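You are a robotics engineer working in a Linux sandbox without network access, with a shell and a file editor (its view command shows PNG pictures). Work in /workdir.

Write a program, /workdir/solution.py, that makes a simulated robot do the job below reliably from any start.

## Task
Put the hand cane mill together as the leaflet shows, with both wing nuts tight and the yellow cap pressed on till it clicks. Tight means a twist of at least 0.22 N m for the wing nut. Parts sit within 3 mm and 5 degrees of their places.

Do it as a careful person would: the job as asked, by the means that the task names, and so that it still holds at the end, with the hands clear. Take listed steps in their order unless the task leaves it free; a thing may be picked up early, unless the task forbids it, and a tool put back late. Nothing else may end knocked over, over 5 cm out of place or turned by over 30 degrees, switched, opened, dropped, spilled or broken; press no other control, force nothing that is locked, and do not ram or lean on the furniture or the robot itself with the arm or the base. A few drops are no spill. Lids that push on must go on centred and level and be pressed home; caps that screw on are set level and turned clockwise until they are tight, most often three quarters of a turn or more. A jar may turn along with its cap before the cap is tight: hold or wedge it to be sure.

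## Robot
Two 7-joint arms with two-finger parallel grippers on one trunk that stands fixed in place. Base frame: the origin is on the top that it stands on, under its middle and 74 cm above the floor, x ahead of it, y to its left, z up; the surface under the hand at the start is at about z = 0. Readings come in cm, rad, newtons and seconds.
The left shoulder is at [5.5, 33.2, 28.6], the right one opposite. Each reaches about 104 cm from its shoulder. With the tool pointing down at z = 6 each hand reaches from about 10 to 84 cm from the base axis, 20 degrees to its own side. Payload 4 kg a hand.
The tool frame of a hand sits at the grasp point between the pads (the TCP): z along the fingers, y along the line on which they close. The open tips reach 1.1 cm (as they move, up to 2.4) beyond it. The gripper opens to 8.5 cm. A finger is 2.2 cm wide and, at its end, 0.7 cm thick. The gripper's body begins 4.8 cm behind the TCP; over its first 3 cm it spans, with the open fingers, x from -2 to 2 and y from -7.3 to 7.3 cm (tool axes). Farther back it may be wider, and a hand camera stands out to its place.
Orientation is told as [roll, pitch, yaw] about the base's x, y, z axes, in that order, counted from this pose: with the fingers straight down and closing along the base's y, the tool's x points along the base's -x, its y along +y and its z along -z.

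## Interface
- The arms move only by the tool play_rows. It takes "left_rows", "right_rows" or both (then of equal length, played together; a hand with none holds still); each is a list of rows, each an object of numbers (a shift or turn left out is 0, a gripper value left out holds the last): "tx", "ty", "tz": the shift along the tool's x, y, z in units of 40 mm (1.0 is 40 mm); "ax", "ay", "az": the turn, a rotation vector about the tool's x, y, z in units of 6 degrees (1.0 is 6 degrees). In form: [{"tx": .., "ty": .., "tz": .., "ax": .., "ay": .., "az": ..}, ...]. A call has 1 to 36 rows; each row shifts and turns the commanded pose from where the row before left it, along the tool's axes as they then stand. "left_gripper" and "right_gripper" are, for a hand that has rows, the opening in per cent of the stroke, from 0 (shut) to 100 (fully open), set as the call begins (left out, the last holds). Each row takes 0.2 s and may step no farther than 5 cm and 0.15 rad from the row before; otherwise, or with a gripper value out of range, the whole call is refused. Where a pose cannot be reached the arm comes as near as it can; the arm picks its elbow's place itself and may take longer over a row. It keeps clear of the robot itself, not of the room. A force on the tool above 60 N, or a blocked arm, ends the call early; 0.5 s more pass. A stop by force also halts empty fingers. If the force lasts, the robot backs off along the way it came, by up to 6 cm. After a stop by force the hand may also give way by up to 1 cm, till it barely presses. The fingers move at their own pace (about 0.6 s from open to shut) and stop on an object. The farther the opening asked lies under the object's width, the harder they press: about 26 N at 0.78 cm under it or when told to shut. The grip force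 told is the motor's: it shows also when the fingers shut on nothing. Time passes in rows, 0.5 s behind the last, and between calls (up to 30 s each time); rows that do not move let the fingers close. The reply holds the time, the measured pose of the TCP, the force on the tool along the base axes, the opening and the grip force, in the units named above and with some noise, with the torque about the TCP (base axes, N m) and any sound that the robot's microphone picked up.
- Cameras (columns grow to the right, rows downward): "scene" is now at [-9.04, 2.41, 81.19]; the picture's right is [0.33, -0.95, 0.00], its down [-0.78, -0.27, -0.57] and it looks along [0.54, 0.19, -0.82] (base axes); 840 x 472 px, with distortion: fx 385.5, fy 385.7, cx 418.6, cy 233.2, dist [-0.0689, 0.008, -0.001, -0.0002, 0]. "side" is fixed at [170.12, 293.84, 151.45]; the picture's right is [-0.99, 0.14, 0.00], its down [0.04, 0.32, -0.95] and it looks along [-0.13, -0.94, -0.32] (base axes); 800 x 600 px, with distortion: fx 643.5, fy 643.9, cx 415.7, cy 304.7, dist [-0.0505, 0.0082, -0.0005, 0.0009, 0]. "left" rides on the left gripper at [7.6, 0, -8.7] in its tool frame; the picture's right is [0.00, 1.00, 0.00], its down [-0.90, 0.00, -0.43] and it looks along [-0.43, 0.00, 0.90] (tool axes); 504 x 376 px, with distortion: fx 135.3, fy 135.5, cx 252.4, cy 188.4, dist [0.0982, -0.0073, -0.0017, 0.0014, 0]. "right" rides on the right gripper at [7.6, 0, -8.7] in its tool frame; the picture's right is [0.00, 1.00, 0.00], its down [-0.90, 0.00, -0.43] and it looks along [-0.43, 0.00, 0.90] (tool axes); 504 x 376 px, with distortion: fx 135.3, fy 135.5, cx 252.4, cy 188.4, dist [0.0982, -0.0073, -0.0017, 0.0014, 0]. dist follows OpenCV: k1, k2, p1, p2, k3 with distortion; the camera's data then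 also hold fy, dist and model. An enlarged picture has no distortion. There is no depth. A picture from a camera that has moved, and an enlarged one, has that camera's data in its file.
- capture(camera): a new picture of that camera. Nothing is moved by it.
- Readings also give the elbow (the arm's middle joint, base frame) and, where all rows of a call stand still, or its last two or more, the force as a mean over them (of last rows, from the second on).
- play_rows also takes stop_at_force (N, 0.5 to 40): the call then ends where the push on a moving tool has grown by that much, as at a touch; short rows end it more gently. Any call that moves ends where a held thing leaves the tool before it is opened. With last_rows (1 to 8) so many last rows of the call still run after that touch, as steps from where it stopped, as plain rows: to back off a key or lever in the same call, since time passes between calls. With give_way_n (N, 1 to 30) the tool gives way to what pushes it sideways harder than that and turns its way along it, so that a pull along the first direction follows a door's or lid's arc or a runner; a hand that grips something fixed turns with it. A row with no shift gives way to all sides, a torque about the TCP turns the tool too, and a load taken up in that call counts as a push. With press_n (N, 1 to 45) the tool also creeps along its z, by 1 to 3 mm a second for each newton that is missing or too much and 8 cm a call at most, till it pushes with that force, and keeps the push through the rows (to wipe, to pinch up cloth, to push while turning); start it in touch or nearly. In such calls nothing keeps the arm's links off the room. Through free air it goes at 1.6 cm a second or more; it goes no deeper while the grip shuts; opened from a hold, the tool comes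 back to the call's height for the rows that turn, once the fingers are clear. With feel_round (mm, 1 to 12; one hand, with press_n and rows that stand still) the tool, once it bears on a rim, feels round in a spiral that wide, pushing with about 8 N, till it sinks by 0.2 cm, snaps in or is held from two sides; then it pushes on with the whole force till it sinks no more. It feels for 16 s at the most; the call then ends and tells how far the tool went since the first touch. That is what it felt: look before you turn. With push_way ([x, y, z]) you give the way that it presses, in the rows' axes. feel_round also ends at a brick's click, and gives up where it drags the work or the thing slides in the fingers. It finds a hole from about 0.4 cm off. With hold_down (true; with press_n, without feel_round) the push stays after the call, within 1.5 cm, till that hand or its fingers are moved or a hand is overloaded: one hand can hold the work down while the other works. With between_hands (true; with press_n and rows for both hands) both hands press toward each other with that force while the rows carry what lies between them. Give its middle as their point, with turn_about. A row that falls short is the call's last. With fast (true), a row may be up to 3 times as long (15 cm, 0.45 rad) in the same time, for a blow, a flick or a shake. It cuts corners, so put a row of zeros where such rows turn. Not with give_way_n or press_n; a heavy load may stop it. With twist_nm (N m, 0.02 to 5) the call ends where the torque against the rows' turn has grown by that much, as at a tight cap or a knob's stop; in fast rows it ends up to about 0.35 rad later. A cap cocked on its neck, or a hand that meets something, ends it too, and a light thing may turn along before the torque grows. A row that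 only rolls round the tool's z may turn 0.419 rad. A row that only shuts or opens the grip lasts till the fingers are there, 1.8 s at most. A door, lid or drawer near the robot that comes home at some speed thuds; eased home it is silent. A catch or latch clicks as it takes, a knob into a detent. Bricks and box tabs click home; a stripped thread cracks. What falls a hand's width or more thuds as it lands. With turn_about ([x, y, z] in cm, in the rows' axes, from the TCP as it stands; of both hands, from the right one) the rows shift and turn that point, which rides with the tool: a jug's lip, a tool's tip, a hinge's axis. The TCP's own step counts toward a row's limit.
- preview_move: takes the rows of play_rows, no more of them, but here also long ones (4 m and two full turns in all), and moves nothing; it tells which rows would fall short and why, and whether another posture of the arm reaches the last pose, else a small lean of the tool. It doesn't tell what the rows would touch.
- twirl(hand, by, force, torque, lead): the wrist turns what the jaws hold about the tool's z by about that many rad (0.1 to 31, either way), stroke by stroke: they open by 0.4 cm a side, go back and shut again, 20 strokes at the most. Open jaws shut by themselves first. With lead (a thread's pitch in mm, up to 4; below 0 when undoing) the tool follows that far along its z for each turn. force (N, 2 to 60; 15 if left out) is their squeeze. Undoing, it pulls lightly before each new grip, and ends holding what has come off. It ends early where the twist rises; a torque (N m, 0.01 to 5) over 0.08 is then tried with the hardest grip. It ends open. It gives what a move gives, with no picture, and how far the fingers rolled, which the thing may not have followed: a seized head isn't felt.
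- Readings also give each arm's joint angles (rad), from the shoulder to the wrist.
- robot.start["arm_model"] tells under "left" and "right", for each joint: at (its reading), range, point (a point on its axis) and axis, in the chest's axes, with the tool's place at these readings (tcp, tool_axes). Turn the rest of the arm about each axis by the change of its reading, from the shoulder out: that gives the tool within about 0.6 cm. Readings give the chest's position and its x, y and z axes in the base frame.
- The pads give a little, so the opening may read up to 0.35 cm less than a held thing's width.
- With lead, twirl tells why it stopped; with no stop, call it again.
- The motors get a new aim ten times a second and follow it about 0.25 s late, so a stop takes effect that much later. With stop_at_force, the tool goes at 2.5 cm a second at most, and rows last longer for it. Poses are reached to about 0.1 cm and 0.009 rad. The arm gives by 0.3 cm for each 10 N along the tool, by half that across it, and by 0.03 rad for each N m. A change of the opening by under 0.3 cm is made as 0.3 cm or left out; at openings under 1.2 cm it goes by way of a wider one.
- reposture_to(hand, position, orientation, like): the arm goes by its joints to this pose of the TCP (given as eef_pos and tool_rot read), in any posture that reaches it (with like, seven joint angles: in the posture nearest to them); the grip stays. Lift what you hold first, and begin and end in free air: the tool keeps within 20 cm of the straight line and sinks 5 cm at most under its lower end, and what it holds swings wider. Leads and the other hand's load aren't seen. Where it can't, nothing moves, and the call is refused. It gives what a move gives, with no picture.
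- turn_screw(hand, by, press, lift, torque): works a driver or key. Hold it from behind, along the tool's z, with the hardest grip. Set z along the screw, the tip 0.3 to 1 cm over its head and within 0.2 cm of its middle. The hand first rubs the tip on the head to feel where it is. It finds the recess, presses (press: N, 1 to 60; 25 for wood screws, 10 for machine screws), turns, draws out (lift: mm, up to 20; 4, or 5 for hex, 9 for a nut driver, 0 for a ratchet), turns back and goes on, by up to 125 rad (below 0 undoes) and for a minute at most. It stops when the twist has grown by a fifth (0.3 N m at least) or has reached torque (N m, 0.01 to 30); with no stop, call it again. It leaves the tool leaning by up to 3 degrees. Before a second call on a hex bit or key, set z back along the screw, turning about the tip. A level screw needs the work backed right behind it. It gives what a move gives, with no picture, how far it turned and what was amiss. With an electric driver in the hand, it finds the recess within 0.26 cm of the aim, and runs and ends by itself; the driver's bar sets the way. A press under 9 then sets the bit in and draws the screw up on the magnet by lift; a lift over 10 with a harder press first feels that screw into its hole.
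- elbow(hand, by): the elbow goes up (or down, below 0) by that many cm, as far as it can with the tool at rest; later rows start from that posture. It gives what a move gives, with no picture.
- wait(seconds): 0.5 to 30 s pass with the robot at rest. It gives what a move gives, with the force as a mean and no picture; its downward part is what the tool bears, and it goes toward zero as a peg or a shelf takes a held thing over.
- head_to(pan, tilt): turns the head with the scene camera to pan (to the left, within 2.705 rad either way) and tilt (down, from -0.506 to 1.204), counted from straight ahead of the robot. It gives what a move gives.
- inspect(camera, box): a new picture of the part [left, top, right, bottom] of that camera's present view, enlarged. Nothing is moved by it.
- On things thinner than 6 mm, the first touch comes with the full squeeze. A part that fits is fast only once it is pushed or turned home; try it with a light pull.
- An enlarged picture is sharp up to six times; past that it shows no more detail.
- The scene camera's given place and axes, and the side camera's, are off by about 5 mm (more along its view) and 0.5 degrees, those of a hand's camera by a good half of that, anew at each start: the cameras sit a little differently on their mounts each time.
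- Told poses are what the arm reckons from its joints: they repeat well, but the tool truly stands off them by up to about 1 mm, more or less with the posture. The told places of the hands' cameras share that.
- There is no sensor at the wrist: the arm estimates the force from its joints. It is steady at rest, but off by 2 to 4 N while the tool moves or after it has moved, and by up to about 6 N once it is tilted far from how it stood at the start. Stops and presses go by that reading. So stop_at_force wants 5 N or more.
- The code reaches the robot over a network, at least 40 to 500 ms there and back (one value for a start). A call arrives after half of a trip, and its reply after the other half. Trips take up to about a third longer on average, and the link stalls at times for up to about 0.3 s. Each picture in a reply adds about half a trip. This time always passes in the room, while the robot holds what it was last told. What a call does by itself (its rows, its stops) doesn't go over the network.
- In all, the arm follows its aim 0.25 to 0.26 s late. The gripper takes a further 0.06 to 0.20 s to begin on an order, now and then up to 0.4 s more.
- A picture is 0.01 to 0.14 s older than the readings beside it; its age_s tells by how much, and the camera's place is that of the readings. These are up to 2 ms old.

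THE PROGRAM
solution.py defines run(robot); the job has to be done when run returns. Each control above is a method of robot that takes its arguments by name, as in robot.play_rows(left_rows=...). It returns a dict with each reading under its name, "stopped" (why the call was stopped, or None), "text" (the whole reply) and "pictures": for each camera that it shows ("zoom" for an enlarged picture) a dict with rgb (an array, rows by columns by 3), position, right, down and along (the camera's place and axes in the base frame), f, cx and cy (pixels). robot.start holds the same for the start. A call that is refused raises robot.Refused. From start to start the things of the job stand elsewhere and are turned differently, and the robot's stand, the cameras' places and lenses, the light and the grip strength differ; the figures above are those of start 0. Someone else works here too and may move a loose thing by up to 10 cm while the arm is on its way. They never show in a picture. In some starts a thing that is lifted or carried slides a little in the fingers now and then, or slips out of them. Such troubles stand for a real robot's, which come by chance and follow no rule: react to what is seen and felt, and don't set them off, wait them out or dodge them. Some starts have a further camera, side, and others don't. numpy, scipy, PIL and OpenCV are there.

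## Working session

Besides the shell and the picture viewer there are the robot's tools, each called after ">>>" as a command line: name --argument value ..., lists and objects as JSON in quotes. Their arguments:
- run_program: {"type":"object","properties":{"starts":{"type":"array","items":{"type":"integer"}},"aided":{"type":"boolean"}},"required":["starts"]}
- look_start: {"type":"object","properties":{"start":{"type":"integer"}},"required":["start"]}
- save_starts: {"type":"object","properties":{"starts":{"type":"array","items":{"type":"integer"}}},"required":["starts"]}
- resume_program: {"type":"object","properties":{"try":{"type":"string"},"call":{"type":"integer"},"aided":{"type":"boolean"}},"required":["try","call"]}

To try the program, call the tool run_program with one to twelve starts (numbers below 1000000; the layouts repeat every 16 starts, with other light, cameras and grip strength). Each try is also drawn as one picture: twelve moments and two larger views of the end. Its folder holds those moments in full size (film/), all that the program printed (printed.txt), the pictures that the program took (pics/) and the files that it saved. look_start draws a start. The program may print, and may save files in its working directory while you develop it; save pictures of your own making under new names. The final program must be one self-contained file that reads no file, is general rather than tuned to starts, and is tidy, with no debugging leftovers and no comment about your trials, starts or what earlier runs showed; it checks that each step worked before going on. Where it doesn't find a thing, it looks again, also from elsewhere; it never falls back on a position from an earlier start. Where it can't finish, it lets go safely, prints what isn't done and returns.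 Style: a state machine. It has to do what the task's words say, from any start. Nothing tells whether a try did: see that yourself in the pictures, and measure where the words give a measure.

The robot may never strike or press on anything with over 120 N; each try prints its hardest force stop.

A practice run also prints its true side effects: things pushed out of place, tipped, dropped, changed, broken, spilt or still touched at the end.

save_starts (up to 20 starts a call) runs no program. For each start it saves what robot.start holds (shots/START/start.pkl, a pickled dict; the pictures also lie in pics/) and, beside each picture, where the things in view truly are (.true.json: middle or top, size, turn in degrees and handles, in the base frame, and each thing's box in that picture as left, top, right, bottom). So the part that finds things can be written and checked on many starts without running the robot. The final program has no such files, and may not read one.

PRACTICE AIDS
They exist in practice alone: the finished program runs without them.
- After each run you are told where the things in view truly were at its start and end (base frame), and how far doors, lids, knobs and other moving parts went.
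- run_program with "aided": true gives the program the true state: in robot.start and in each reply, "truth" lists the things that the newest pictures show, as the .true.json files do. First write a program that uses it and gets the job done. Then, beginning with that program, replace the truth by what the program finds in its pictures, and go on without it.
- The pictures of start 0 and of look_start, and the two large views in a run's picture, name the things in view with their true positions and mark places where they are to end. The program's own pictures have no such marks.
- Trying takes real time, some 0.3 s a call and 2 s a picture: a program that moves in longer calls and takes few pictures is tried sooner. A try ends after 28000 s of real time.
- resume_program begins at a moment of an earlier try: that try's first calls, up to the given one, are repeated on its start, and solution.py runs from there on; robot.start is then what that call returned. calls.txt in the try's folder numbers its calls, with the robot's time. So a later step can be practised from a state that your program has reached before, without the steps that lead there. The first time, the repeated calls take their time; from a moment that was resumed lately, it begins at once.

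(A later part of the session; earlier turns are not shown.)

```bash
cd /workdir && ls && wc -l src/* && ls dev && cat src/a_geom.py | head -150
```

```text
dev
pics
runs
shots
solution.py
src
start0
   157 src/a_geom.py
   212 src/b_vision.py
   144 src/c_shapes.py
   206 src/d_arm.py
   137 src/e_kinds.py
   173 src/f_find.py
   141 src/g_world.py
   149 src/h_plan.py
   193 src/i_rig.py
    44 src/j_seats.py
   297 src/k_skills.py
   165 src/l_job.py
  2018 total
build.py
data.py
e1.py
e2.py
e3.py
e4.py
e5.py
e6.py
e7.py
env.py
exp_head.py
fake.py
hooks.py
kin.py
lib0.py
m1.py
m2.py
m3.py
m4.py
m5.py
m6.py
meas.py
mont.py
ov.py
r.py
res.sh
stat.py
stat2.py
sub.py
sum.py
t_check.py
t_crop.py
t_drop.py
t_find.py
t_free.py
t_holds.py
t_map.py
t_nut.py
t_plan.py
t_pool.py
t_route.py
t_why.py
tri.py
truth.py
x1.py
x2.py
import contextlib
import functools
import itertools
import math

import cv2
import numpy as np
from scipy.spatial import ConvexHull
from scipy.spatial.transform import Rotation

# ----------------------------------------------------------------------------------------------
# Geometry. Lengths are in cm, angles in rad, poses are 4 x 4 matrices.
# ----------------------------------------------------------------------------------------------
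PI = math.pi
UP = np.array([0.0, 0.0, 1.0])


def shift(x=0.0, y=0.0, z=0.0):
    pose = np.eye(4)
    pose[:3, 3] = x, y, z
    return pose


def turn(x=0.0, y=0.0, z=0.0):
    """The pose of a rotation vector."""
    pose = np.eye(4)
    pose[:3, :3] = cv2.Rodrigues(np.array([x, y, z], float))[0]
    return pose


def inverse(pose):
    back = np.eye(4)
    back[:3, :3] = pose[:3, :3].T
    back[:3, 3] = -pose[:3, :3].T @ pose[:3, 3]
    return back


def apply(pose, points):
    return np.asarray(points, float) @ pose[:3, :3].T + pose[:3, 3]


def rotvec(pose):
    return Rotation.from_matrix(pose[:3, :3]).as_rotvec()


def unit(vectors):
    vectors = np.asarray(vectors, float)
    return vectors / np.maximum(np.linalg.norm(vectors, axis=-1, keepdims=True), 1e-12)


def wrap(angle, period=2 * PI):
    return (angle + period / 2) % period - period / 2


def heading(vector):
    return math.atan2(vector[1], vector[0])


def ring(radius, z, sides=24, phase=0.0, x=0.0, y=0.0):
    angles = phase + np.arange(sides) * 2 * PI / sides
    return np.c_[x + radius * np.cos(angles), y + radius * np.sin(angles), np.full(sides, float(z))]


class Shape:
    """A body made of convex solids, with lines drawn on it (the rims of holes)."""

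    def __init__(self):
        self.solids = []
        self.corners = []
        self.edges = np.zeros((0, 13))  # two ends, the normals of both faces, sharp or not

    @property
    def girth(self):
        """Roughly the body's size."""
        return float(np.linalg.norm(np.ptp(np.vstack(self.corners), axis=0)))

    def hull(self, points, drawn=True):
        points = np.asarray(points, float)
        hull = ConvexHull(points)
        planes = hull.equations
        self.solids.append(planes[np.unique(planes.round(4) + 0.0, axis=0, return_index=True)[1]])
        self.corners.append(points[hull.vertices])
        rows = []
        for i, (triangle, neighbours) in enumerate(zip(hull.simplices, hull.neighbors)):
            for k, j in enumerate(neighbours):
                bend = planes[i, :3] @ planes[j, :3]
                if drawn and i < j and bend < 0.99999:
                    a, b = points[np.delete(triangle, k)]
                    rows.append([*a, *b, *planes[i, :3], *planes[j, :3], bend < 0.8])
        if rows:
            self.edges = np.vstack([self.edges, rows])
        return self

    def box(self, xs, ys, zs, drawn=True):
        return self.hull([(x, y, z) for x in xs for y in ys for z in zs], drawn)

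    def lathe(self, profile, sides=24, drawn=True, **place):
        """A convex solid of revolution about z from its (radius, z) profile."""
        return self.hull(np.vstack([ring(r, z, sides, **place) for r, z in profile]), drawn)

    def outline(self, points, normal):
        points = np.asarray(points, float)
        rows = [[*a, *b, *normal, *normal, 1] for a, b in zip(points, np.roll(points, 1, axis=0))]
        self.edges = np.vstack([self.edges, rows])
        return self

    def add(self, other, pose):
        """Takes in another body that stands at that pose."""
        self.solids += [planes @ inverse(pose) for planes in other.solids]
        self.corners += [apply(pose, corners) for corners in other.corners]
        ends = apply(pose, other.edges[:, :6].reshape(-1, 3)).reshape(-1, 6)
        normals = (other.edges[:, 6:12].reshape(-1, 3) @ pose[:3, :3].T).reshape(-1, 6)
        self.edges = np.vstack([self.edges, np.c_[ends, normals, other.edges[:, 12]]])
        return self

    def cloud(self, spacing):
        """Its corners, and points spread over its faces."""
        points = []
        for corners in self.corners:
            for a, b, c in corners[ConvexHull(corners).simplices]:
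                count = math.ceil(np.linalg.norm([b - a, c - a, c - b], axis=1).max() / spacing)
                points += [a + (b - a) * i / count + (c - a) * j / count for i in range(count + 1) for j in range(count + 1 - i)]
        points = np.vstack([*self.corners, points])
        return points[np.unique(np.round(points / spacing), axis=0, return_index=True)[1]]

    def hides(self, eye, points, skin=0.03):
        """Which points this body hides from the eye (both in its own frame)."""
        hidden = np.zeros(len(points), bool)
        for planes in self.solids:
            start = planes[:, :3] @ eye + planes[:, 3] + skin
            rate = (points - eye) @ planes[:, :3].T
            rate[np.abs(rate) < 1e-9] = 1e-9
            crossing = -start / rate
            enters = np.where(rate < 0, crossing, 0).max(1)
            leaves = np.where(rate > 0, crossing, 1).min(1)
            hidden |= enters < leaves
        return hidden

    def seen_edges(self, eye, spacing):
        """Points and directions along the edges that face the eye, spaced by that angle."""
        a, b = self.edges[:, 0:3], self.edges[:, 3:6]
        sight = eye - a
        first = (self.edges[:, 6:9] * sight).sum(1) > 0
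        second = (self.edges[:, 9:12] * sight).sum(1) > 0
        shows = (first != second) | (first & (self.edges[:, 12] > 0))
        a, along, sight = a[shows], (b - a)[shows], sight[shows]
        lengths = np.linalg.norm(np.cross(along, sight), axis=1) / (sight ** 2).sum(1) + 1e-9
        ends = np.cumsum(lengths)
        at = np.arange(spacing / 2, ends[-1] if len(ends) else 0, spacing)
        edge = np.searchsorted(ends, at)
```

```bash
cd /workdir && cat src/e_kinds.py
```

```text
from d_arm import *  # DEV


# ----------------------------------------------------------------------------------------------
# The kinds of things: how they look, how they can lie and how they can be held
# ----------------------------------------------------------------------------------------------
class Hold:
    """The tool's pose in the frame of the thing that it holds, the width there, and how much worse it is than
    the best hold. lean and roll: how far the tool may stand from the vertical with it, and its closing line
    from the level. fits: whether it does for fitting the part."""

    def __init__(self, pose, width, cost, lean=1.27, roll=0.1, fits=True):
        self.pose, self.width, self.cost, self.lean, self.roll, self.fits = pose, width, cost, lean, roll, fits
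        self.opening = round(width + 0.8, 1)


def holds(width, point, tilts, turns=(0,), rest=np.eye(4), depth=0.0, cost=0.0, **limits):
    """Holds on a thing in that rest that close along y, tilted about that line and turned about the
    vertical (in degrees). The pads' ends reach down to depth under the thing's point."""
    found = []
    for tilt, about in itertools.product(np.radians(tilts), np.radians(turns)):
        above = shift(z=0.55 * (1 + abs(math.cos(tilt)) + abs(math.sin(tilt))) - depth)
        pose = shift(*point) @ inverse(rest) @ above @ turn(z=about) @ turn(y=tilt) @ DOWN @ shift(z=1.1 - tip_reach(width))
        found.append(Hold(pose, width, cost, **limits))
    return found


class Kind:
    """middle: the point that looks like its middle. spot: half the width of its patch of colour.
    rests: for each way of lying on the table, the tilt and the turn after which it looks the same.
    folds: in how many turns about its z it is the same to the hand."""

    def __init__(self, name, count, shape, colour, middle, spot, rests, fill=0.85, folds=1, grips=()):
        self.name, self.count, self.shape, self.colour = name, count, shape, colour
        self.middle, self.spot, self.fill = np.array(middle, float), spot, fill
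        self.corners = np.vstack(shape.corners)
        self.radius = float(np.linalg.norm(self.corners - self.middle, axis=1).max())
        self.alike = np.array([turn(z=FULL * k / folds) for k in range(folds)])
        self.holds = list(grips)
        self.rests = []
        for tilt, period in rests:
            x, y, _ = apply(tilt, self.middle)
            self.rests.append((shift(-x, -y, -apply(tilt, self.corners)[:, 2].min()) @ tilt, period))

    def cloud(self):
        return self.shape.cloud(1.0)

    def fine_cloud(self):
        return self.shape.cloud(0.25)

    def spread(self, rest):
        """How far it reaches from its middle over the table in that rest."""
        return float(np.linalg.norm(apply(self.rests[rest][0], self.corners)[:, :2], axis=1).max())

    def turns(self, rest, step):
        """Its poses in that rest about the origin, turned from each other by about step."""
        pose, period = self.rests[rest]
        count = max(1, round(period / step))
        return [turn(z=period * k / count) @ pose for k in range(count)]


class Thing:
    """One thing of a kind, where it was last seen. rest: how it lies, or None if it leans some other way."""

    def __init__(self, kind, pose, rest=0, score=1.0):
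        self.kind, self.pose, self.rest, self.score = kind, pose, rest, score
        self.longness = 0.0

    @property
    def middle(self):
        return apply(self.pose, self.kind.middle)

    @property
    def corners(self):
        return apply(self.pose, self.kind.corners)

    @property
    def period(self):
        """The turn about the vertical after which it looks the same."""
        return FULL if self.rest is None else self.kind.rests[self.rest][1]

    @property
    def doubt(self):
        """How far off it may be from where it was seen."""
        return ANYHOW if self.rest is None else FLAT * (1, 1, 1, 1, 1, self.period > 0)

    @property
    def body(self):
        return self.kind.shape, self.pose


FULL = 2 * PI
FLAT = np.array([0.6, 0.6, 0, 0, 0, 0.15])  # how far off a thing may be that lies on the table
ANYHOW = np.array([0.5, 0.5, 0.2, 0.15, 0.15, 0.15])  # and one that leans
UPRIGHT, UPSIDE_DOWN, ON_SIDE, ON_FACE, ON_BACK = np.eye(4), turn(x=PI), turn(y=PI / 2), turn(x=PI / 2), turn(x=-PI / 2)
ON_RIMS, ON_WINGS = turn(y=1.107), turn(x=1.97)  # how a bush and a wing nut lie
ON_ONE_WING = [turn(x=1.661) @ turn(z=roll) for roll in (-0.229, 0.229)]
STEEP = (0, 20, -20, 40, -40)
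ANY_TILT = (*STEEP, 55, -47, 68)
ROLLER_HOLDS = holds(1.1, (0, 0, 13.4), (0, 20, -20), lean=0.6) + holds(5.2, (0, 0, 5.6), (-45, -55, -65, -90), cost=0.5)

BASE = Kind("base", 1, base_shape(), "green", (0, -0.85, 2.5), 6.0, [(UPRIGHT, FULL)])
RACK = Kind("rack", 1, rack_shape(), "brown", (0, 0, 2.5), 4.0, [(UPRIGHT, PI)])
LEAFLET = Kind("leaflet", 1, leaflet_shape(), "pale", (7.5, 0, 13.5), 12.0, [(UPRIGHT, FULL)])
PLATE = Kind("plate", 1, plate_shape(), "green", (0, 0, 0.7), 2.2, [(UPRIGHT, PI)], folds=2,
             grips=holds(4.4, (0, 0, 0.2), (28, 40, -28, -40)) + holds(4.4, (1.2, 0, 0.2), (20, -20, 35, -35), (0, 180), cost=0.7)
             + holds(4.4, (0, 0, 0.35), (0,)))
BUSH = Kind("bush", 6, bush_shape(), "yellow", (0, 0, 1.5), 1.6,
            [(UPRIGHT, 0), (UPSIDE_DOWN, 0), (ON_RIMS, FULL), (ON_SIDE, FULL)], folds=24,
            grips=holds(3.2, (0, 0, 1.5), ANY_TILT) + holds(3.2, (0, 0, 2.25), ANY_TILT, rest=UPSIDE_DOWN)
            + holds(3.2, (0, 0, 2.2), (0, 20, -20), (0, 180), ON_SIDE, 1.0))
CAP = Kind("cap", 1, cap_shape(), "yellow", (0, 0, 1.1), 1.2, [(UPRIGHT, 0), (UPSIDE_DOWN, 0), (ON_SIDE, FULL)], folds=24,
           grips=holds(2.5, (0, 0, 0.4), STEEP) + holds(2.5, (0, 0, 1.9), STEEP, rest=UPSIDE_DOWN)
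           + holds(2.5, (0, 0, 1.6), (45,), (0,), turn(y=-PI / 2), 0.9) + holds(2.5, (0, 0, 0.6), (45,), (0,), ON_SIDE, 0.9)
           + holds(2.5, (0, 0, 1.0), (0,), (0, 180), ON_SIDE, 0.9))
GEAR = Kind("gear", 3, gear_shape(), "red", (0, 0, 1.2), 2.8, [(UPRIGHT, PI / 3), (UPSIDE_DOWN, PI / 3), (ON_SIDE, FULL)], folds=6,
            grips=holds(2.6, (0, 0, 1.45), STEEP) + holds(5.8, (0, 0, 0.6), (45, -45), depth=0.35, cost=1.0, fits=False)
            + holds(5.8, (0, 0, 0.6), (45, -45), rest=UPSIDE_DOWN, depth=0.7, cost=1.0, fits=False))
CRANK = Kind("crank", 1, crank_shape(), "black", (4.5, 0, 1.4), 1.0, [(UPRIGHT, FULL), (ON_FACE, FULL), (ON_BACK, FULL)], 0.55,
             grips=holds(1.7, (2.3, 0, 0.9), (0, 20, -20), (180,)) + holds(1.7, (2.3, 0, 0.9), (0, 20, -20), cost=0.3)
             + holds(2.3, (11, 0, 4.3), (45, -45), (90, -90), depth=0.9, cost=1.0, fits=False))
SHORT = Kind("short roller", 2, roller_shape(False), "pale", (0, 0, 7.7), 2.6, [(UPRIGHT, 0), (ON_SIDE, FULL)], 0.3, 24, ROLLER_HOLDS)
LONG = Kind("long roller", 1, roller_shape(True), "pale", (0, 0, 7.7), 2.6, [(UPRIGHT, 0), (ON_SIDE, FULL)], 0.3, 24, ROLLER_HOLDS)
GUIDE = Kind("cane guide", 1, guide_shape(), "pale", (0, 0, 4.5), 1.8,
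             [(UPRIGHT, PI), (UPSIDE_DOWN, PI), (ON_FACE, FULL), (ON_SIDE, FULL)], 0.5, 2,
             holds(2.2, (0, 0, 3.7), (0, 20, -20)) + holds(2.2, (0, 0, 6.5), STEEP, cost=0.5)
             + holds(2.2, (0, 0, 3.0), STEEP, rest=UPSIDE_DOWN) + holds(2.2, (0, 0, 3.8), (0, 45, -45), (0, 180), ON_SIDE, 0.8, 0.3)
             + holds(5.0, (0, 0, 6.5), ANY_TILT, (90, -90), ON_FACE, 0.85, 0.3))
NUT = Kind("wing nut", 2, nut_shape(), "pale", (0, 0, 1.25), 1.2,
           [(UPRIGHT, PI), (ON_WINGS, FULL), (UPSIDE_DOWN, PI), *((rest, FULL) for rest in ON_ONE_WING)], 0.45, 2,
           holds(1.7, (0, 0, 0.4), STEEP) + holds(4.2, (0, 0, 1.98), ANY_TILT, (90, -90), ON_WINGS, 0.2, fits=False)
           + holds(4.2, (0, 0, 1.88), ANY_TILT, (90,), UPSIDE_DOWN, 0.4, fits=False)
           + [hold for rest in ON_ONE_WING for hold in holds(4.2, (0, 0, 1.88), ANY_TILT, (90, -90), rest, 0.6, 0.4, roll=0.25, fits=False)])
ROLLERS = (LONG, SHORT)
PARTS = (PLATE, GEAR, BUSH, CAP, CRANK, SHORT, LONG, GUIDE, NUT)
```

```bash
cd /workdir && cat src/h_plan.py
```

```text
from g_world import *  # DEV


# ----------------------------------------------------------------------------------------------
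# Choosing the arm and the hold, and where a part has to be set down to be taken anew
# ----------------------------------------------------------------------------------------------
REGRIP = 4.0  # the cost of setting a part down on the way
SHAKY = ((LONG, 0), (SHORT, 0), (NUT, 2), (NUT, 3), (NUT, 4))  # rests in which nothing is set down on the table
STRADDLE = 2.4  # the opening that the ways are checked with at least, since the fingers may close round a stud
NUDGES = np.vstack([ring(length, 0, 12) for length in (3.0, 5.5, 9.0)])


class Leg:
    """One carry or drag. grasp: the tool's pose in the thing's frame. end: the thing's pose at the end,
    and rest its way of lying there, or None at its seat."""

    def __init__(self, arm, hold, grasp, end, rest, dragged=False):
        self.arm, self.hold, self.grasp, self.end, self.rest, self.dragged = arm, hold, grasp, end, rest, dragged


def reach_costs(arm, poses, rise):
    """How hard it is for the arm to come down to each pose from so much higher."""
    margin = np.minimum(arm.postures(poses)[1], arm.postures(shift(z=rise) @ poses)[1])
    return np.where(margin > 0, 2.5 * np.maximum(0, 1 - margin / 0.4) ** 2, np.inf)


def tool_costs(world, relief, tools, hold, rise=7.0, upright=0.5):
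    """For each arm, the cost of the hold at each of the tool's poses. upright weighs the tool's lean."""
    costs = np.full((len(world.arms), *tools.shape[:-2]), np.inf)
    usable = (np.abs(tools[..., 2, 1]) < hold.roll) & (tools[..., 2, 2] < -math.cos(hold.lean))
    costs[:, usable] = [reach_costs(arm, tools[usable], rise) for arm in world.arms]
    usable &= np.isfinite(costs).any(0)
    if usable.any():
        tools = tools[usable]
        lean = np.arccos(np.clip(-tools[:, 2, 2], -1, 1))
        failed = sum(np.abs((tools - tool) * (3, 3, 3, 1)).max((1, 2)) < 1.0 for tool in world.shunned)
        costs[:, usable] += hold.cost + relief.crowding(tools, max(hold.width, STRADDLE), hold.opening) + upright * lean ** 2 + 3.0 * failed
    return costs


def hold_costs(world, relief, kind, poses, sweep=(0.0,), **options):
    """The cost of each hold on the thing at each pose, by pose, arm, hold and turn that leaves it alike.
    The hand has to be able to turn it there through the angles of sweep."""
    placed = np.array([(np.array(poses) @ turn(z=angle))[:, None] @ kind.alike for angle in sweep])
    costs = np.array([tool_costs(world, relief, placed @ hold.pose, hold, **options).max(1) for hold in kind.holds])
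    return costs.transpose(2, 1, 0, 3)


def stands(world, relief, thing, nudges=()):
    """The (pose, rest) pairs in which the thing can be set down: at a free spot, nudged, or in the rack."""
    kind = thing.kind
    rests = [rest for rest in range(len(kind.rests)) if (kind, rest) not in SHAKY]
    stops = [(shift(*nudge) @ thing.pose, thing.rest) for nudge in nudges if kind not in ROLLERS or thing.rest]
    stops += [(shift(*spot) @ pose, rest) for spot in relief.free_spots(world.top) for rest in rests for pose in kind.turns(rest, PI / 4)]
    clear = relief.gaps([pose for pose, _ in stops], kind.cloud)[2] > -0.1 if stops else []
    stops = [(pose, rest) for (pose, rest), free in zip(stops, clear) if free and world.on_top(apply(pose, kind.cloud[::10]))]
    if kind in ROLLERS and world.rack:
        others = [other.middle for other in world.loose if other is not thing]
        holes = [world.rack.pose @ shift(x=x, z=RACK_TOP - STUB) for x in RACK_HOLES]
        stops += [(hole, 0) for hole in holes if all(np.linalg.norm((other - hole[:3, 3])[:2]) > 6 for other in others)]
    return stops


def pinches(thing):
    """Holds that do for dragging the thing as it lies. The less squarely and fully the pads meet it, the worse they are."""
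    cloud, found = apply(thing.pose, thing.kind.fine_cloud), []
    lengthwise = heading(np.linalg.eigh(np.cov(cloud[:, :2].T))[1][:, 1])
    for yaw in lengthwise + np.arange(12) * PI / 12:
        local = apply(turn(z=-yaw), cloud)
        for x in np.arange(local[:, 0].min() + 0.5, local[:, 0].max() - 0.4, 0.3 + 0.06 * thing.kind.radius):
            wide = local[np.abs(local[:, 0] - x) < 1.2]
            band = wide[(np.abs(wide[:, 0] - x) < 0.85) & (wide[:, 2] > 0.33)]
            if len(band) < 10:
                continue
            low, high = wide[:, 1].min(), wide[:, 1].max()
            one, other = band[band[:, 1] < band[:, 1].min() + 0.08], band[band[:, 1] > band[:, 1].max() - 0.08]
            skew = np.linalg.norm(np.maximum(0, np.maximum(one.min(0) - other.max(0), other.min(0) - one.max(0)))[::2]) / (high - low)
            cost = 4 * skew + 3 * (high - low - np.ptp(band[:, 1])) + 0.05 * abs(x - local[:, 0].mean())
            if high - low < 6.5 and cost < 2.5:
                point = x, (low + high) / 2, max(0.11, min(one[:, 2].max(), other[:, 2].max()) - 1.0)
                for hold in holds(math.ceil((high - low) * 5) / 5, point, STEEP, (0, 180), cost=cost):
                    found.append(Hold(inverse(thing.pose) @ turn(z=yaw) @ hold.pose, hold.width, hold.cost))
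    itself = Relief([thing.body])
    return [hold for hold in found if itself.gaps([thing.pose @ hold.pose], np.vstack(hand_points(hold.opening + 0.6)))[0, 0] > 0.1]


def plan_drag(world, relief, thing, stops, remaining):
    """The cost and leg of the best drag to one of the stops, from each of which the rest of the way costs remaining."""
    near = [k for k, (pose, _) in enumerate(stops) if np.allclose(pose[:3, :3], thing.pose[:3, :3]) and np.linalg.norm(pose - thing.pose) < 10]
    best = np.inf, None
    if near:
        ways = np.array([np.linspace(thing.pose, stops[k][0], 7) for k in near])
        buried = (relief.clearances(ways.reshape(-1, 4, 4), thing.kind.cloud)[0] < -0.1).sum(1).reshape(len(near), -1)
        remaining = remaining[near] + np.where((buried <= buried[:, :1]).all(1), 0.1 * buried[:, 1:].any(1), np.inf)
        for hold in pinches(thing):
            if tool_costs(world, relief, ways[0, :1] @ hold.pose, hold).min() + remaining.min() < best[0]:
                across = np.abs(unit(ways[:, -1, :3, 3] - ways[:, 0, :3, 3]) @ np.cross(UP, (thing.pose @ hold.pose)[:3, 1]))
                costs = tool_costs(world, relief, ways @ hold.pose, hold).max(2) + remaining + across
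                arm, end = np.unravel_index(costs.argmin(), costs.shape)
                if costs.min() < best[0]:
                    best = costs.min(), Leg(world.arms[arm], hold, hold.pose, ways[end, -1], thing.rest, True)
    return best


def plan(world, thing, seat, coming=()):
    """The cost of bringing the thing to the seat, and the first leg. With coming, the bodies that
    are to be fitted before it, that leg only makes it ready."""
    kind, now, then = thing.kind, world.relief(thing), Relief([*world.bodies(thing), *coming])
    taking = hold_costs(world, now, kind, [thing.pose])[0]
    ends = [(pose, None) for pose in seat.poses(world)]
    leaving = hold_costs(world, then, kind, [pose for pose, _ in ends], seat.sweep, rise=seat.rise, upright=seat.upright)
    leaving[:, :, [not hold.fits for hold in kind.holds]] = np.inf
    totals = taking.min(2) + leaving.min(3) + (np.inf if coming else 0)
    if totals.min() > REGRIP and (stops := stands(world, then, thing, NUDGES)):
        standing = hold_costs(world, then, kind, [pose for pose, _ in stops])
        onward = leaving.min((0, 3))
        for _ in range(3):
            remaining = REGRIP + (standing.min(3) + onward).min((1, 2))
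            onward = np.minimum(onward, (standing.min(3) + remaining[:, None, None]).min(0))
        ends, leaving = ends + stops, np.concatenate([leaving, standing + remaining[:, None, None, None]])
        totals = np.concatenate([totals, taking.min(2) + leaving[-len(stops):].min(3)])
        if taking.min() > REGRIP or np.isinf(totals.min()):
            cost, leg = plan_drag(world, now, thing, stops, remaining)
            if cost < totals.min():
                return cost, leg
    end, arm, hold = np.unravel_index(totals.argmin(), totals.shape)
    taken, left = kind.alike[taking[arm, hold].argmin()], kind.alike[leaving[end, arm, hold].argmin()]
    pose, rest = ends[end]
    return totals.min(), Leg(world.arms[arm], kind.holds[hold], taken @ kind.holds[hold].pose, pose @ left @ inverse(taken), rest)


def plan_aside(world, carry):
    """The best leg that sets the held thing down again, or None."""
    thing, leg = carry.thing, carry.leg
    kind, relief = thing.kind, world.relief(thing)
    stops = stands(world, relief, thing)
    if leg.dragged or not stops:
        return None
    ends = np.array([pose for pose, _ in stops])[:, None] @ kind.alike
    costs = tool_costs(world, relief, ends @ leg.grasp, leg.hold)[world.arms.index(leg.arm)]
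    stop, left = np.unravel_index(costs.argmin(), costs.shape)
    return Leg(leg.arm, leg.hold, leg.grasp, ends[stop, left], stops[stop][1]) if np.isfinite(costs.min()) else None


def hemmed_in(world, thing, coming):
    """Whether the thing will be hard to take once the coming bodies stand on the mill, and was not before."""
    fixed = [*world.robot, *(other.body for other in world.things if other not in world.loose)]
    now, then = (hold_costs(world, Relief(bodies), thing.kind, [thing.pose]).min() for bodies in (fixed, [*fixed, *coming]))
    return then >= now + 2.0
```

```bash
cd /workdir && cat src/k_skills.py
```

```text
from j_seats import *  # DEV


# ----------------------------------------------------------------------------------------------
# Taking, setting down and fitting parts
# ----------------------------------------------------------------------------------------------
TOUCH = 8.0  # N
IN_FINGERS = np.array([0.25, 0.05, 0.25, 0.01, 0.06, 0.02])  # how far off a held thing may be, in the tool's axes
MILL_DOUBT = np.array([0.15, 0.15, 0.08, 0, 0, 0.003])
SEAT_DOUBT = np.array([0.1, 0.1, 0.3, 0.02, 0.02, 0.1])
PECKS = [np.zeros(3), np.zeros(3), *ring(0.25, 0, 4)]
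THREAD_PITCH, THREAD_LENGTH = 0.125, 0.75
TIGHT = 0.45  # N m, with room for the arm's error of reckoning
HARDEST_PRESS = 50.0  # N


class Changed(Setback):
    """A closer look has shown that the plan was made on a wrong belief."""


class Lost(Setback):
    """A thing is not where it should be. near: where to look for it first."""

    def __init__(self, thing, near, how):
        super().__init__(f"the {thing.kind.name} {how}")
        self.thing, self.near = thing, near


class Carry:
    """A thing in an arm's fingers, on one leg of its way."""

    def __init__(self, thing, leg):
        self.thing, self.leg, self.arm = thing, leg, leg.arm
        self.grasp = inverse(thing.pose) @ leg.arm.pose

    @property
    def pose(self):
        """Where the thing is now."""
        self.thing.pose = self.arm.pose @ inverse(self.grasp)
        return self.thing.pose

    @property
    def empty(self):
        return self.arm.width < self.leg.hold.width - 0.6

    def over(self, goal):
        return self.pose[2, 3] - goal[2, 3]

    def beside(self, goal):
        return np.linalg.norm((self.pose - goal)[:2, 3]) > 0.5


class Fitter(Rig):
    """The rig with the skills that the assembly takes."""
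    carry = None

    def clear_above(self, thing, tool, hold):
        """The tool's pose lifted till the finger tips stand over the thing."""
        lowest = apply(tool, hand_points(hold.width, hold.opening)[0])[:, 2].min()
        return shift(z=thing.corners[:, 2].max() + 1.5 - lowest) @ tool

    def sight(self, arm, thing, span=1.2):
        """Looks for the thing near where it should lie, and notes where it truly does."""
        extent = apply(thing.pose, LONG.corners) if thing.kind in ROLLERS else thing.corners
        view, screens, middle = arm.look(around(extent, span)), self.world.bodies(thing), shift(*thing.middle)
        poses = [moved(thing.pose, (0, 0, 0, 0, 0, angle), middle) for angle in np.radians((0, -12, 12, -24, 24) if thing.period else (0,))]
        seen, kind = closest_fit(view, thing, poses, span, screens), thing.kind
        log(self, "sight", view, [seen.body], seen.score, delta(thing.pose, seen.pose))  # DEV
        if seen.score < PLAIN:
            other = other_ways(view, thing, 2 * span, screens)
            log(self, "other", view, [other.body], other.score, other.rest, delta(thing.pose, other.pose))  # DEV
            if other.score > max(seen.score + 0.15, SHOWS + 0.1) and view.clear(other.middle[None])[0]:
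                thing.pose, thing.rest = other.pose, other.rest
                raise Changed(f"the {kind.name} lies another way")
        if seen.score < SHOWS:
            raise Lost(thing, thing.middle, "is not where it was")
        thing.pose = seen.pose
        if kind in ROLLERS:
            thing.longness = longness([view], thing, screens)
            log(self, "longness", None, None, kind.name, thing.longness)  # DEV
            self.world.sort_rollers()
        if thing.kind is not kind:
            raise Changed(f"that is not the {kind.name}")

    def approach(self, thing, leg):
        self.travel(leg.arm, self.clear_above(thing, thing.pose @ leg.grasp, leg.hold), leg.hold.opening)
        self.sight(leg.arm, thing)

    def take(self, thing, leg):
        """Picks the thing up."""
        arm, hold, tool = leg.arm, leg.hold, thing.pose @ leg.grasp
        above = self.clear_above(thing, tool, hold)
        arm.follow([above, above, tool], stop_at_force=TOUCH)
        log(self, "down", None, None, delta(tool, arm.pose))  # DEV
        if np.linalg.norm((arm.pose - tool)[:3, 3]) > 0.5:
            arm.follow([above] * 2, pace=2.0)
            raise Lost(thing, thing.middle, "could not be reached")
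        arm.grip(0)
        self.carry = Carry(thing, leg)
        if leg.dragged: log(self, "pinch", arm.look(around(thing.corners, 1)), [thing.body], arm.width, hold.width, hold.cost)  # DEV
        if not leg.dragged:
            arm.follow([shift(z=3) @ arm.pose] * 3, pace=1.5)
            self.check()

    def check(self, points=()):
        """Looks at the held thing, and at the points, and notes how it now sits in the fingers. Gives the view."""
        carry = self.carry
        arm, thing, pose = carry.arm, carry.thing, carry.pose
        if carry.empty:
            raise Setback(f"the {thing.kind.name} is not in the fingers")
        view, pads = arm.look([*around(thing.corners, 0.6), *points]), arm.pose @ shift(z=1.2)
        poses = [moved(pose, (0, 0, 0, 0, angle, 0), pads) for angle in np.linspace(-0.36, 0.36, 9)]
        poses = [pose, *(slid for _, slid in search(view, thing.kind.shape, poses, 1.0, pads[:3, [0, 2]].T, keep=2))]
        support, found = best_fit(view, thing.kind.shape, poses, IN_FINGERS, pads, trust=0.08)
        log(self, "check", view, [(thing.kind.shape, found)], support, delta(np.eye(4), inverse(pads) @ found @ inverse(pose) @ pads), arm.width, arm.reading("contact_force")[2])  # DEV
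        if support < 0.7 * SHOWS:
            raise Setback(f"the {thing.kind.name} has turned in the fingers")
        thing.pose, carry.grasp = found, inverse(found) @ arm.pose
        return view

    def bring(self, pose):
        self.travel(self.carry.arm, pose @ self.carry.grasp, load=self.carry.thing)

    def aim(self, gate):
        """Where the leg truly ends for this arm, from a look at the held thing and the mill or rack together."""
        world, thing, leg = self.world, self.carry.thing, self.carry.leg
        view = self.check(apply(leg.end, ring(min(thing.kind.radius + 2.5, 7.0), gate, 8)))
        shape, pose = (world.mill(), world.base.pose) if leg.rest is None else world.rack.body
        screens = [thing.body, *world.robot]
        poses = [pose, *(place for _, place in search(view, shape, [pose], 0.6, screens=screens))]
        support, found = best_fit(view, shape, poses, MILL_DOUBT, shift(*leg.end[:3, 3]), screens)
        log(self, "aim", view, [(shape, found), thing.body], support, delta(leg.end, found @ inverse(pose) @ leg.end))  # DEV
        if leg.rest is not None and support < 0.6 * SHOWS:
            raise Lost(world.rack, world.rack.middle, "is not where it was")
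        return found @ inverse(pose) @ leg.end

    def line_up(self, target):
        """Brings the held thing's origin to the target's. Turns too small for the arm to follow are left out."""
        carry = self.carry
        for attempt in range(4):
            off = target[:3, 3] - carry.pose[:3, 3]
            if attempt == 0 and np.linalg.norm(rotvec(inverse(carry.pose) @ target)) > min(0.012, 0.1 / carry.thing.kind.radius):
                carry.arm.follow([target @ carry.grasp], pace=0.8)
            elif np.linalg.norm(off[:2]) > 0.05 or abs(off[2]) > 0.2:
                carry.arm.follow([shift(*off) @ carry.arm.pose], pace=0.6)
            else:
                break
        log(self, "line", None, None, attempt, delta(target, carry.pose))  # DEV

    def lower(self, goal, height, force=TOUCH):
        """Lowers the held thing straight to that height over the goal, slowly at first, unless it meets something."""
        carry = self.carry
        drop, tool = carry.over(goal) - height, carry.arm.pose
        poses = [shift(z=-depth) @ tool for depth in (*np.arange(0.15, min(drop, 0.8), 0.15), drop)]
        stopped = carry.arm.follow(poses, pace=0.4, stop_at_force=force)
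        log(self, "lower", None, None, bool(stopped), carry.over(goal))  # DEV

    def insert(self, seat):
        """Brings the held thing down through the seat's gates. Gives the seat's pose as the arm found it."""
        carry = self.carry
        self.bring(shift(*self.world.base.pose[:3, :3] @ seat.berth) @ shift(z=seat.gates[0] + 2.0) @ carry.leg.end)
        for gate, below in zip(seat.gates, (*seat.gates[1:], None)):
            for peck in PECKS:
                goal = self.aim(gate)
                if peck is PECKS[0]: peck = peck + NOISE * np.random.randn(3) * (1, 1, 0)  # DEV
                self.line_up(shift(*peck) @ shift(z=gate + 0.4) @ goal)
                if self.work_down(goal, seat.landing if below is None else below + 1.4, seat.key):
                    break
                carry.arm.follow([shift(z=gate + 0.9 - carry.over(goal)) @ carry.arm.pose] * 2, pace=0.8)
            else:
                raise Setback(f"the {carry.thing.kind.name} does not go in")
        return goal

    def work_down(self, goal, height, key):
        """Lowers the held thing to that height over the goal. Where it is stopped, it is turned to and fro
        so that its bore finds the hexagon, or moved round till it finds the hole. Tells whether it got there."""
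        carry, arm, hopeful, wiggled = self.carry, self.carry.arm, True, False
        for _ in range(4):
            self.lower(goal, height - 0.4)
            if carry.empty:
                raise Setback(f"the {carry.thing.kind.name} is not in the fingers")
            if carry.over(goal) < height + 0.3 or not hopeful:
                break
            wiggled = not wiggled and carry.over(goal) < key + 0.2
            if wiggled:
                stopped = arm.circle([WIGGLE[0], WIGGLE[-1], 0.0], carry.pose[:3, 3], press_n=5)
            else:
                stopped = arm.press([arm.pose] * 2, press_n=8, feel_round=2.5)
                hopeful = bool(stopped)
            log(self, "wiggle" if wiggled else "feel", None, None, stopped and stopped[30:75], delta(goal, carry.pose))  # DEV
            self.check()
            if carry.beside(goal):
                break
            self.level()
        return carry.over(goal) < height + 0.3 and not carry.beside(goal)

    def level(self):
        """Sets the held thing upright about its origin, if it has tipped in the fingers."""
        pose = self.carry.pose
        if np.linalg.norm(pose[:2, 2]) > 0.02:
            upright = shift(*pose[:3, 3]) @ turn(z=heading(pose[:3, 0]))
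            self.carry.arm.follow([upright @ self.carry.grasp], pace=0.4, stop_at_force=BUMP)
            log(self, "level", None, None, delta(upright, pose), delta(upright, self.carry.pose))  # DEV

    def holds_fast(self):
        """Tries the held thing with a light pull."""
        arm = self.carry.arm
        tool = arm.pose
        stopped = arm.follow([shift(z=0.9) @ tool], pace=0.15, stop_at_force=6.0)
        log(self, "pull", None, None, stopped and stopped[:90], delta(tool, arm.pose), arm.reading("contact_force"))  # DEV
        return bool(stopped) and arm.pose[2, 3] < tool[2, 3] + 0.6

    def screw_down(self, goal):
        """Starts the held wing nut on its thread and turns it by half turns till it twice resists the twist.
        The pads hold its hub, and their edges drive its wings."""
        carry = self.carry
        arm, stud, hold = carry.arm, (goal + carry.pose)[:3, 3] / 2, carry.leg.hold.pose
        start = turn(z=heading((arm.pose @ inverse(hold))[:3, 0])) @ hold
        arm.circle([-PI], stud, press_n=6)
        carry.grasp = hold
        angle, total, resisted = PI, PI, False
        for stroke in range(22):
            back = PI if angle > PI - 0.2 else 0.0
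            angle -= back
            foot = goal[2, 3] + max(0.0, THREAD_LENGTH - THREAD_PITCH * total / FULL)
            tool = shift(*stud[:2], foot) @ turn(z=-angle) @ start
            arm.grip(5.6)
            arm.circle([back], stud)
            arm.follow([tool])
            arm.grip(0)
            if not 0.3 < arm.width < 3.3:
                raise Setback("the wing nut is not on its stud")
            stopped = arm.circle([min(angle - PI, -0.8)], stud, 0.1, twist_nm=TIGHT)
            gone = wrap(rotvec(inverse(tool) @ arm.pose)[2] - PI / 2) + PI / 2
            angle, total = angle + gone, total + gone
            if stopped or stroke == 0: log(self, "stroke", None, None, stopped and stopped[:60], gone, total / FULL, arm.width, (arm.pose - tool)[:3, 3], arm.reading("contact_force"))  # DEV
            if stopped and resisted and gone < 0.7:
                return
            if stroke == 2 and not self.holds_fast():
                raise Setback("the wing nut has not found its thread")
            resisted = bool(stopped)
        raise Setback("the wing nut does not get tight")

    def clicked(self):
        return any("snap" in sound or "click" in sound for sound in self.link.sounds)

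    def press_home(self, arm, cap):
        """Presses on the cap's top with shut fingers, a little harder each time, till it clicks."""
        top = shift(*cap.middle[:2], cap.corners[:, 2].max() + tip_reach(0) + 0.6) @ turn(z=heading(-arm.pose[:3, 0])) @ DOWN
        arm.follow([shift(z=1) @ top] * 3, opening=0)
        arm.follow([top])
        idle = arm.reading("contact_force")[2]
        while not self.clicked() and arm.reading("contact_force")[2] - idle < HARDEST_PRESS and arm.pose[2, 3] > top[2, 3] - 2.0:
            if arm.follow([shift(z=-0.2) @ arm.pose] * 2):
                break
        log(self, "press", None, None, self.link.sounds, arm.reading("contact_force")[2] - idle, delta(top, arm.pose))  # DEV
        arm.follow([shift(z=3) @ top] * 2, pace=2.0, opening=LOOKING_WIDTH)

    def let_go(self):
        """Opens the fingers and lifts them clear."""
        carry, self.carry = self.carry, None
        carry.thing.pose = carry.pose
        carry.arm.grip(carry.leg.hold.opening)
        carry.arm.follow([self.clear_above(carry.thing, carry.arm.pose, carry.leg.hold)] * 3, pace=2.0)

    def height_over(self, arm, thing, goal):
        """How high the thing shows over the goal, in a look from where the arm is or else from elsewhere. Notes its pose."""
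        shape, screens, readings = thing.kind.shape, self.world.bodies(thing), []
        turns = (0, -0.2, 0.2, -0.4, 0.4) if thing.kind.rests[0][1] else (0,)
        raised = [shift(z=rise) @ goal @ turn(z=angle) for rise in np.arange(0, 2.1, 0.2) for angle in turns]
        for view in itertools.chain([arm.look(around(thing.corners, 1.5))], self.looks_at([thing], thing.middle)):
            poses = [goal, *(pose for _, pose in search(view, shape, raised, 0.3 if readings else 0.1, keep=3, screens=screens))]
            readings.append(best_fit(view, shape, poses, SEAT_DOUBT, None, screens))
            log(self, "sits", view, [(shape, readings[-1][1])], readings[-1][0], delta(goal, readings[-1][1]))  # DEV
            if readings[-1][0] > PLAIN:
                break
        support, found = max(readings, key=lambda reading: reading[0])
        if support < SHOWS + 0.08:
            raise Lost(thing, thing.middle, "is not at its place")
        thing.pose, thing.rest = found, 0
        return found[2, 3] - goal[2, 3]

    def set_down(self):
        """Sets the held thing down where its leg ends, or drags it there."""
        thing, leg = self.carry.thing, self.carry.leg
        if leg.dragged:
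            leg.arm.follow([shift(*(leg.end - thing.pose)[:2, 3], 0.1) @ leg.arm.pose] * 2, pace=0.5, stop_at_force=15)
        elif thing.kind in ROLLERS and leg.rest == 0:
            self.insert(IN_RACK)
        else:
            self.bring(shift(z=3.0) @ leg.end)
            self.check()
            self.line_up(shift(z=0.5) @ leg.end)
            self.lower(leg.end, -0.15, 6.0)
        self.let_go()
        thing.pose, thing.rest = shift(*(thing.pose - leg.end)[:2, 3]) @ leg.end, leg.rest
        self.sight(leg.arm, thing)
```

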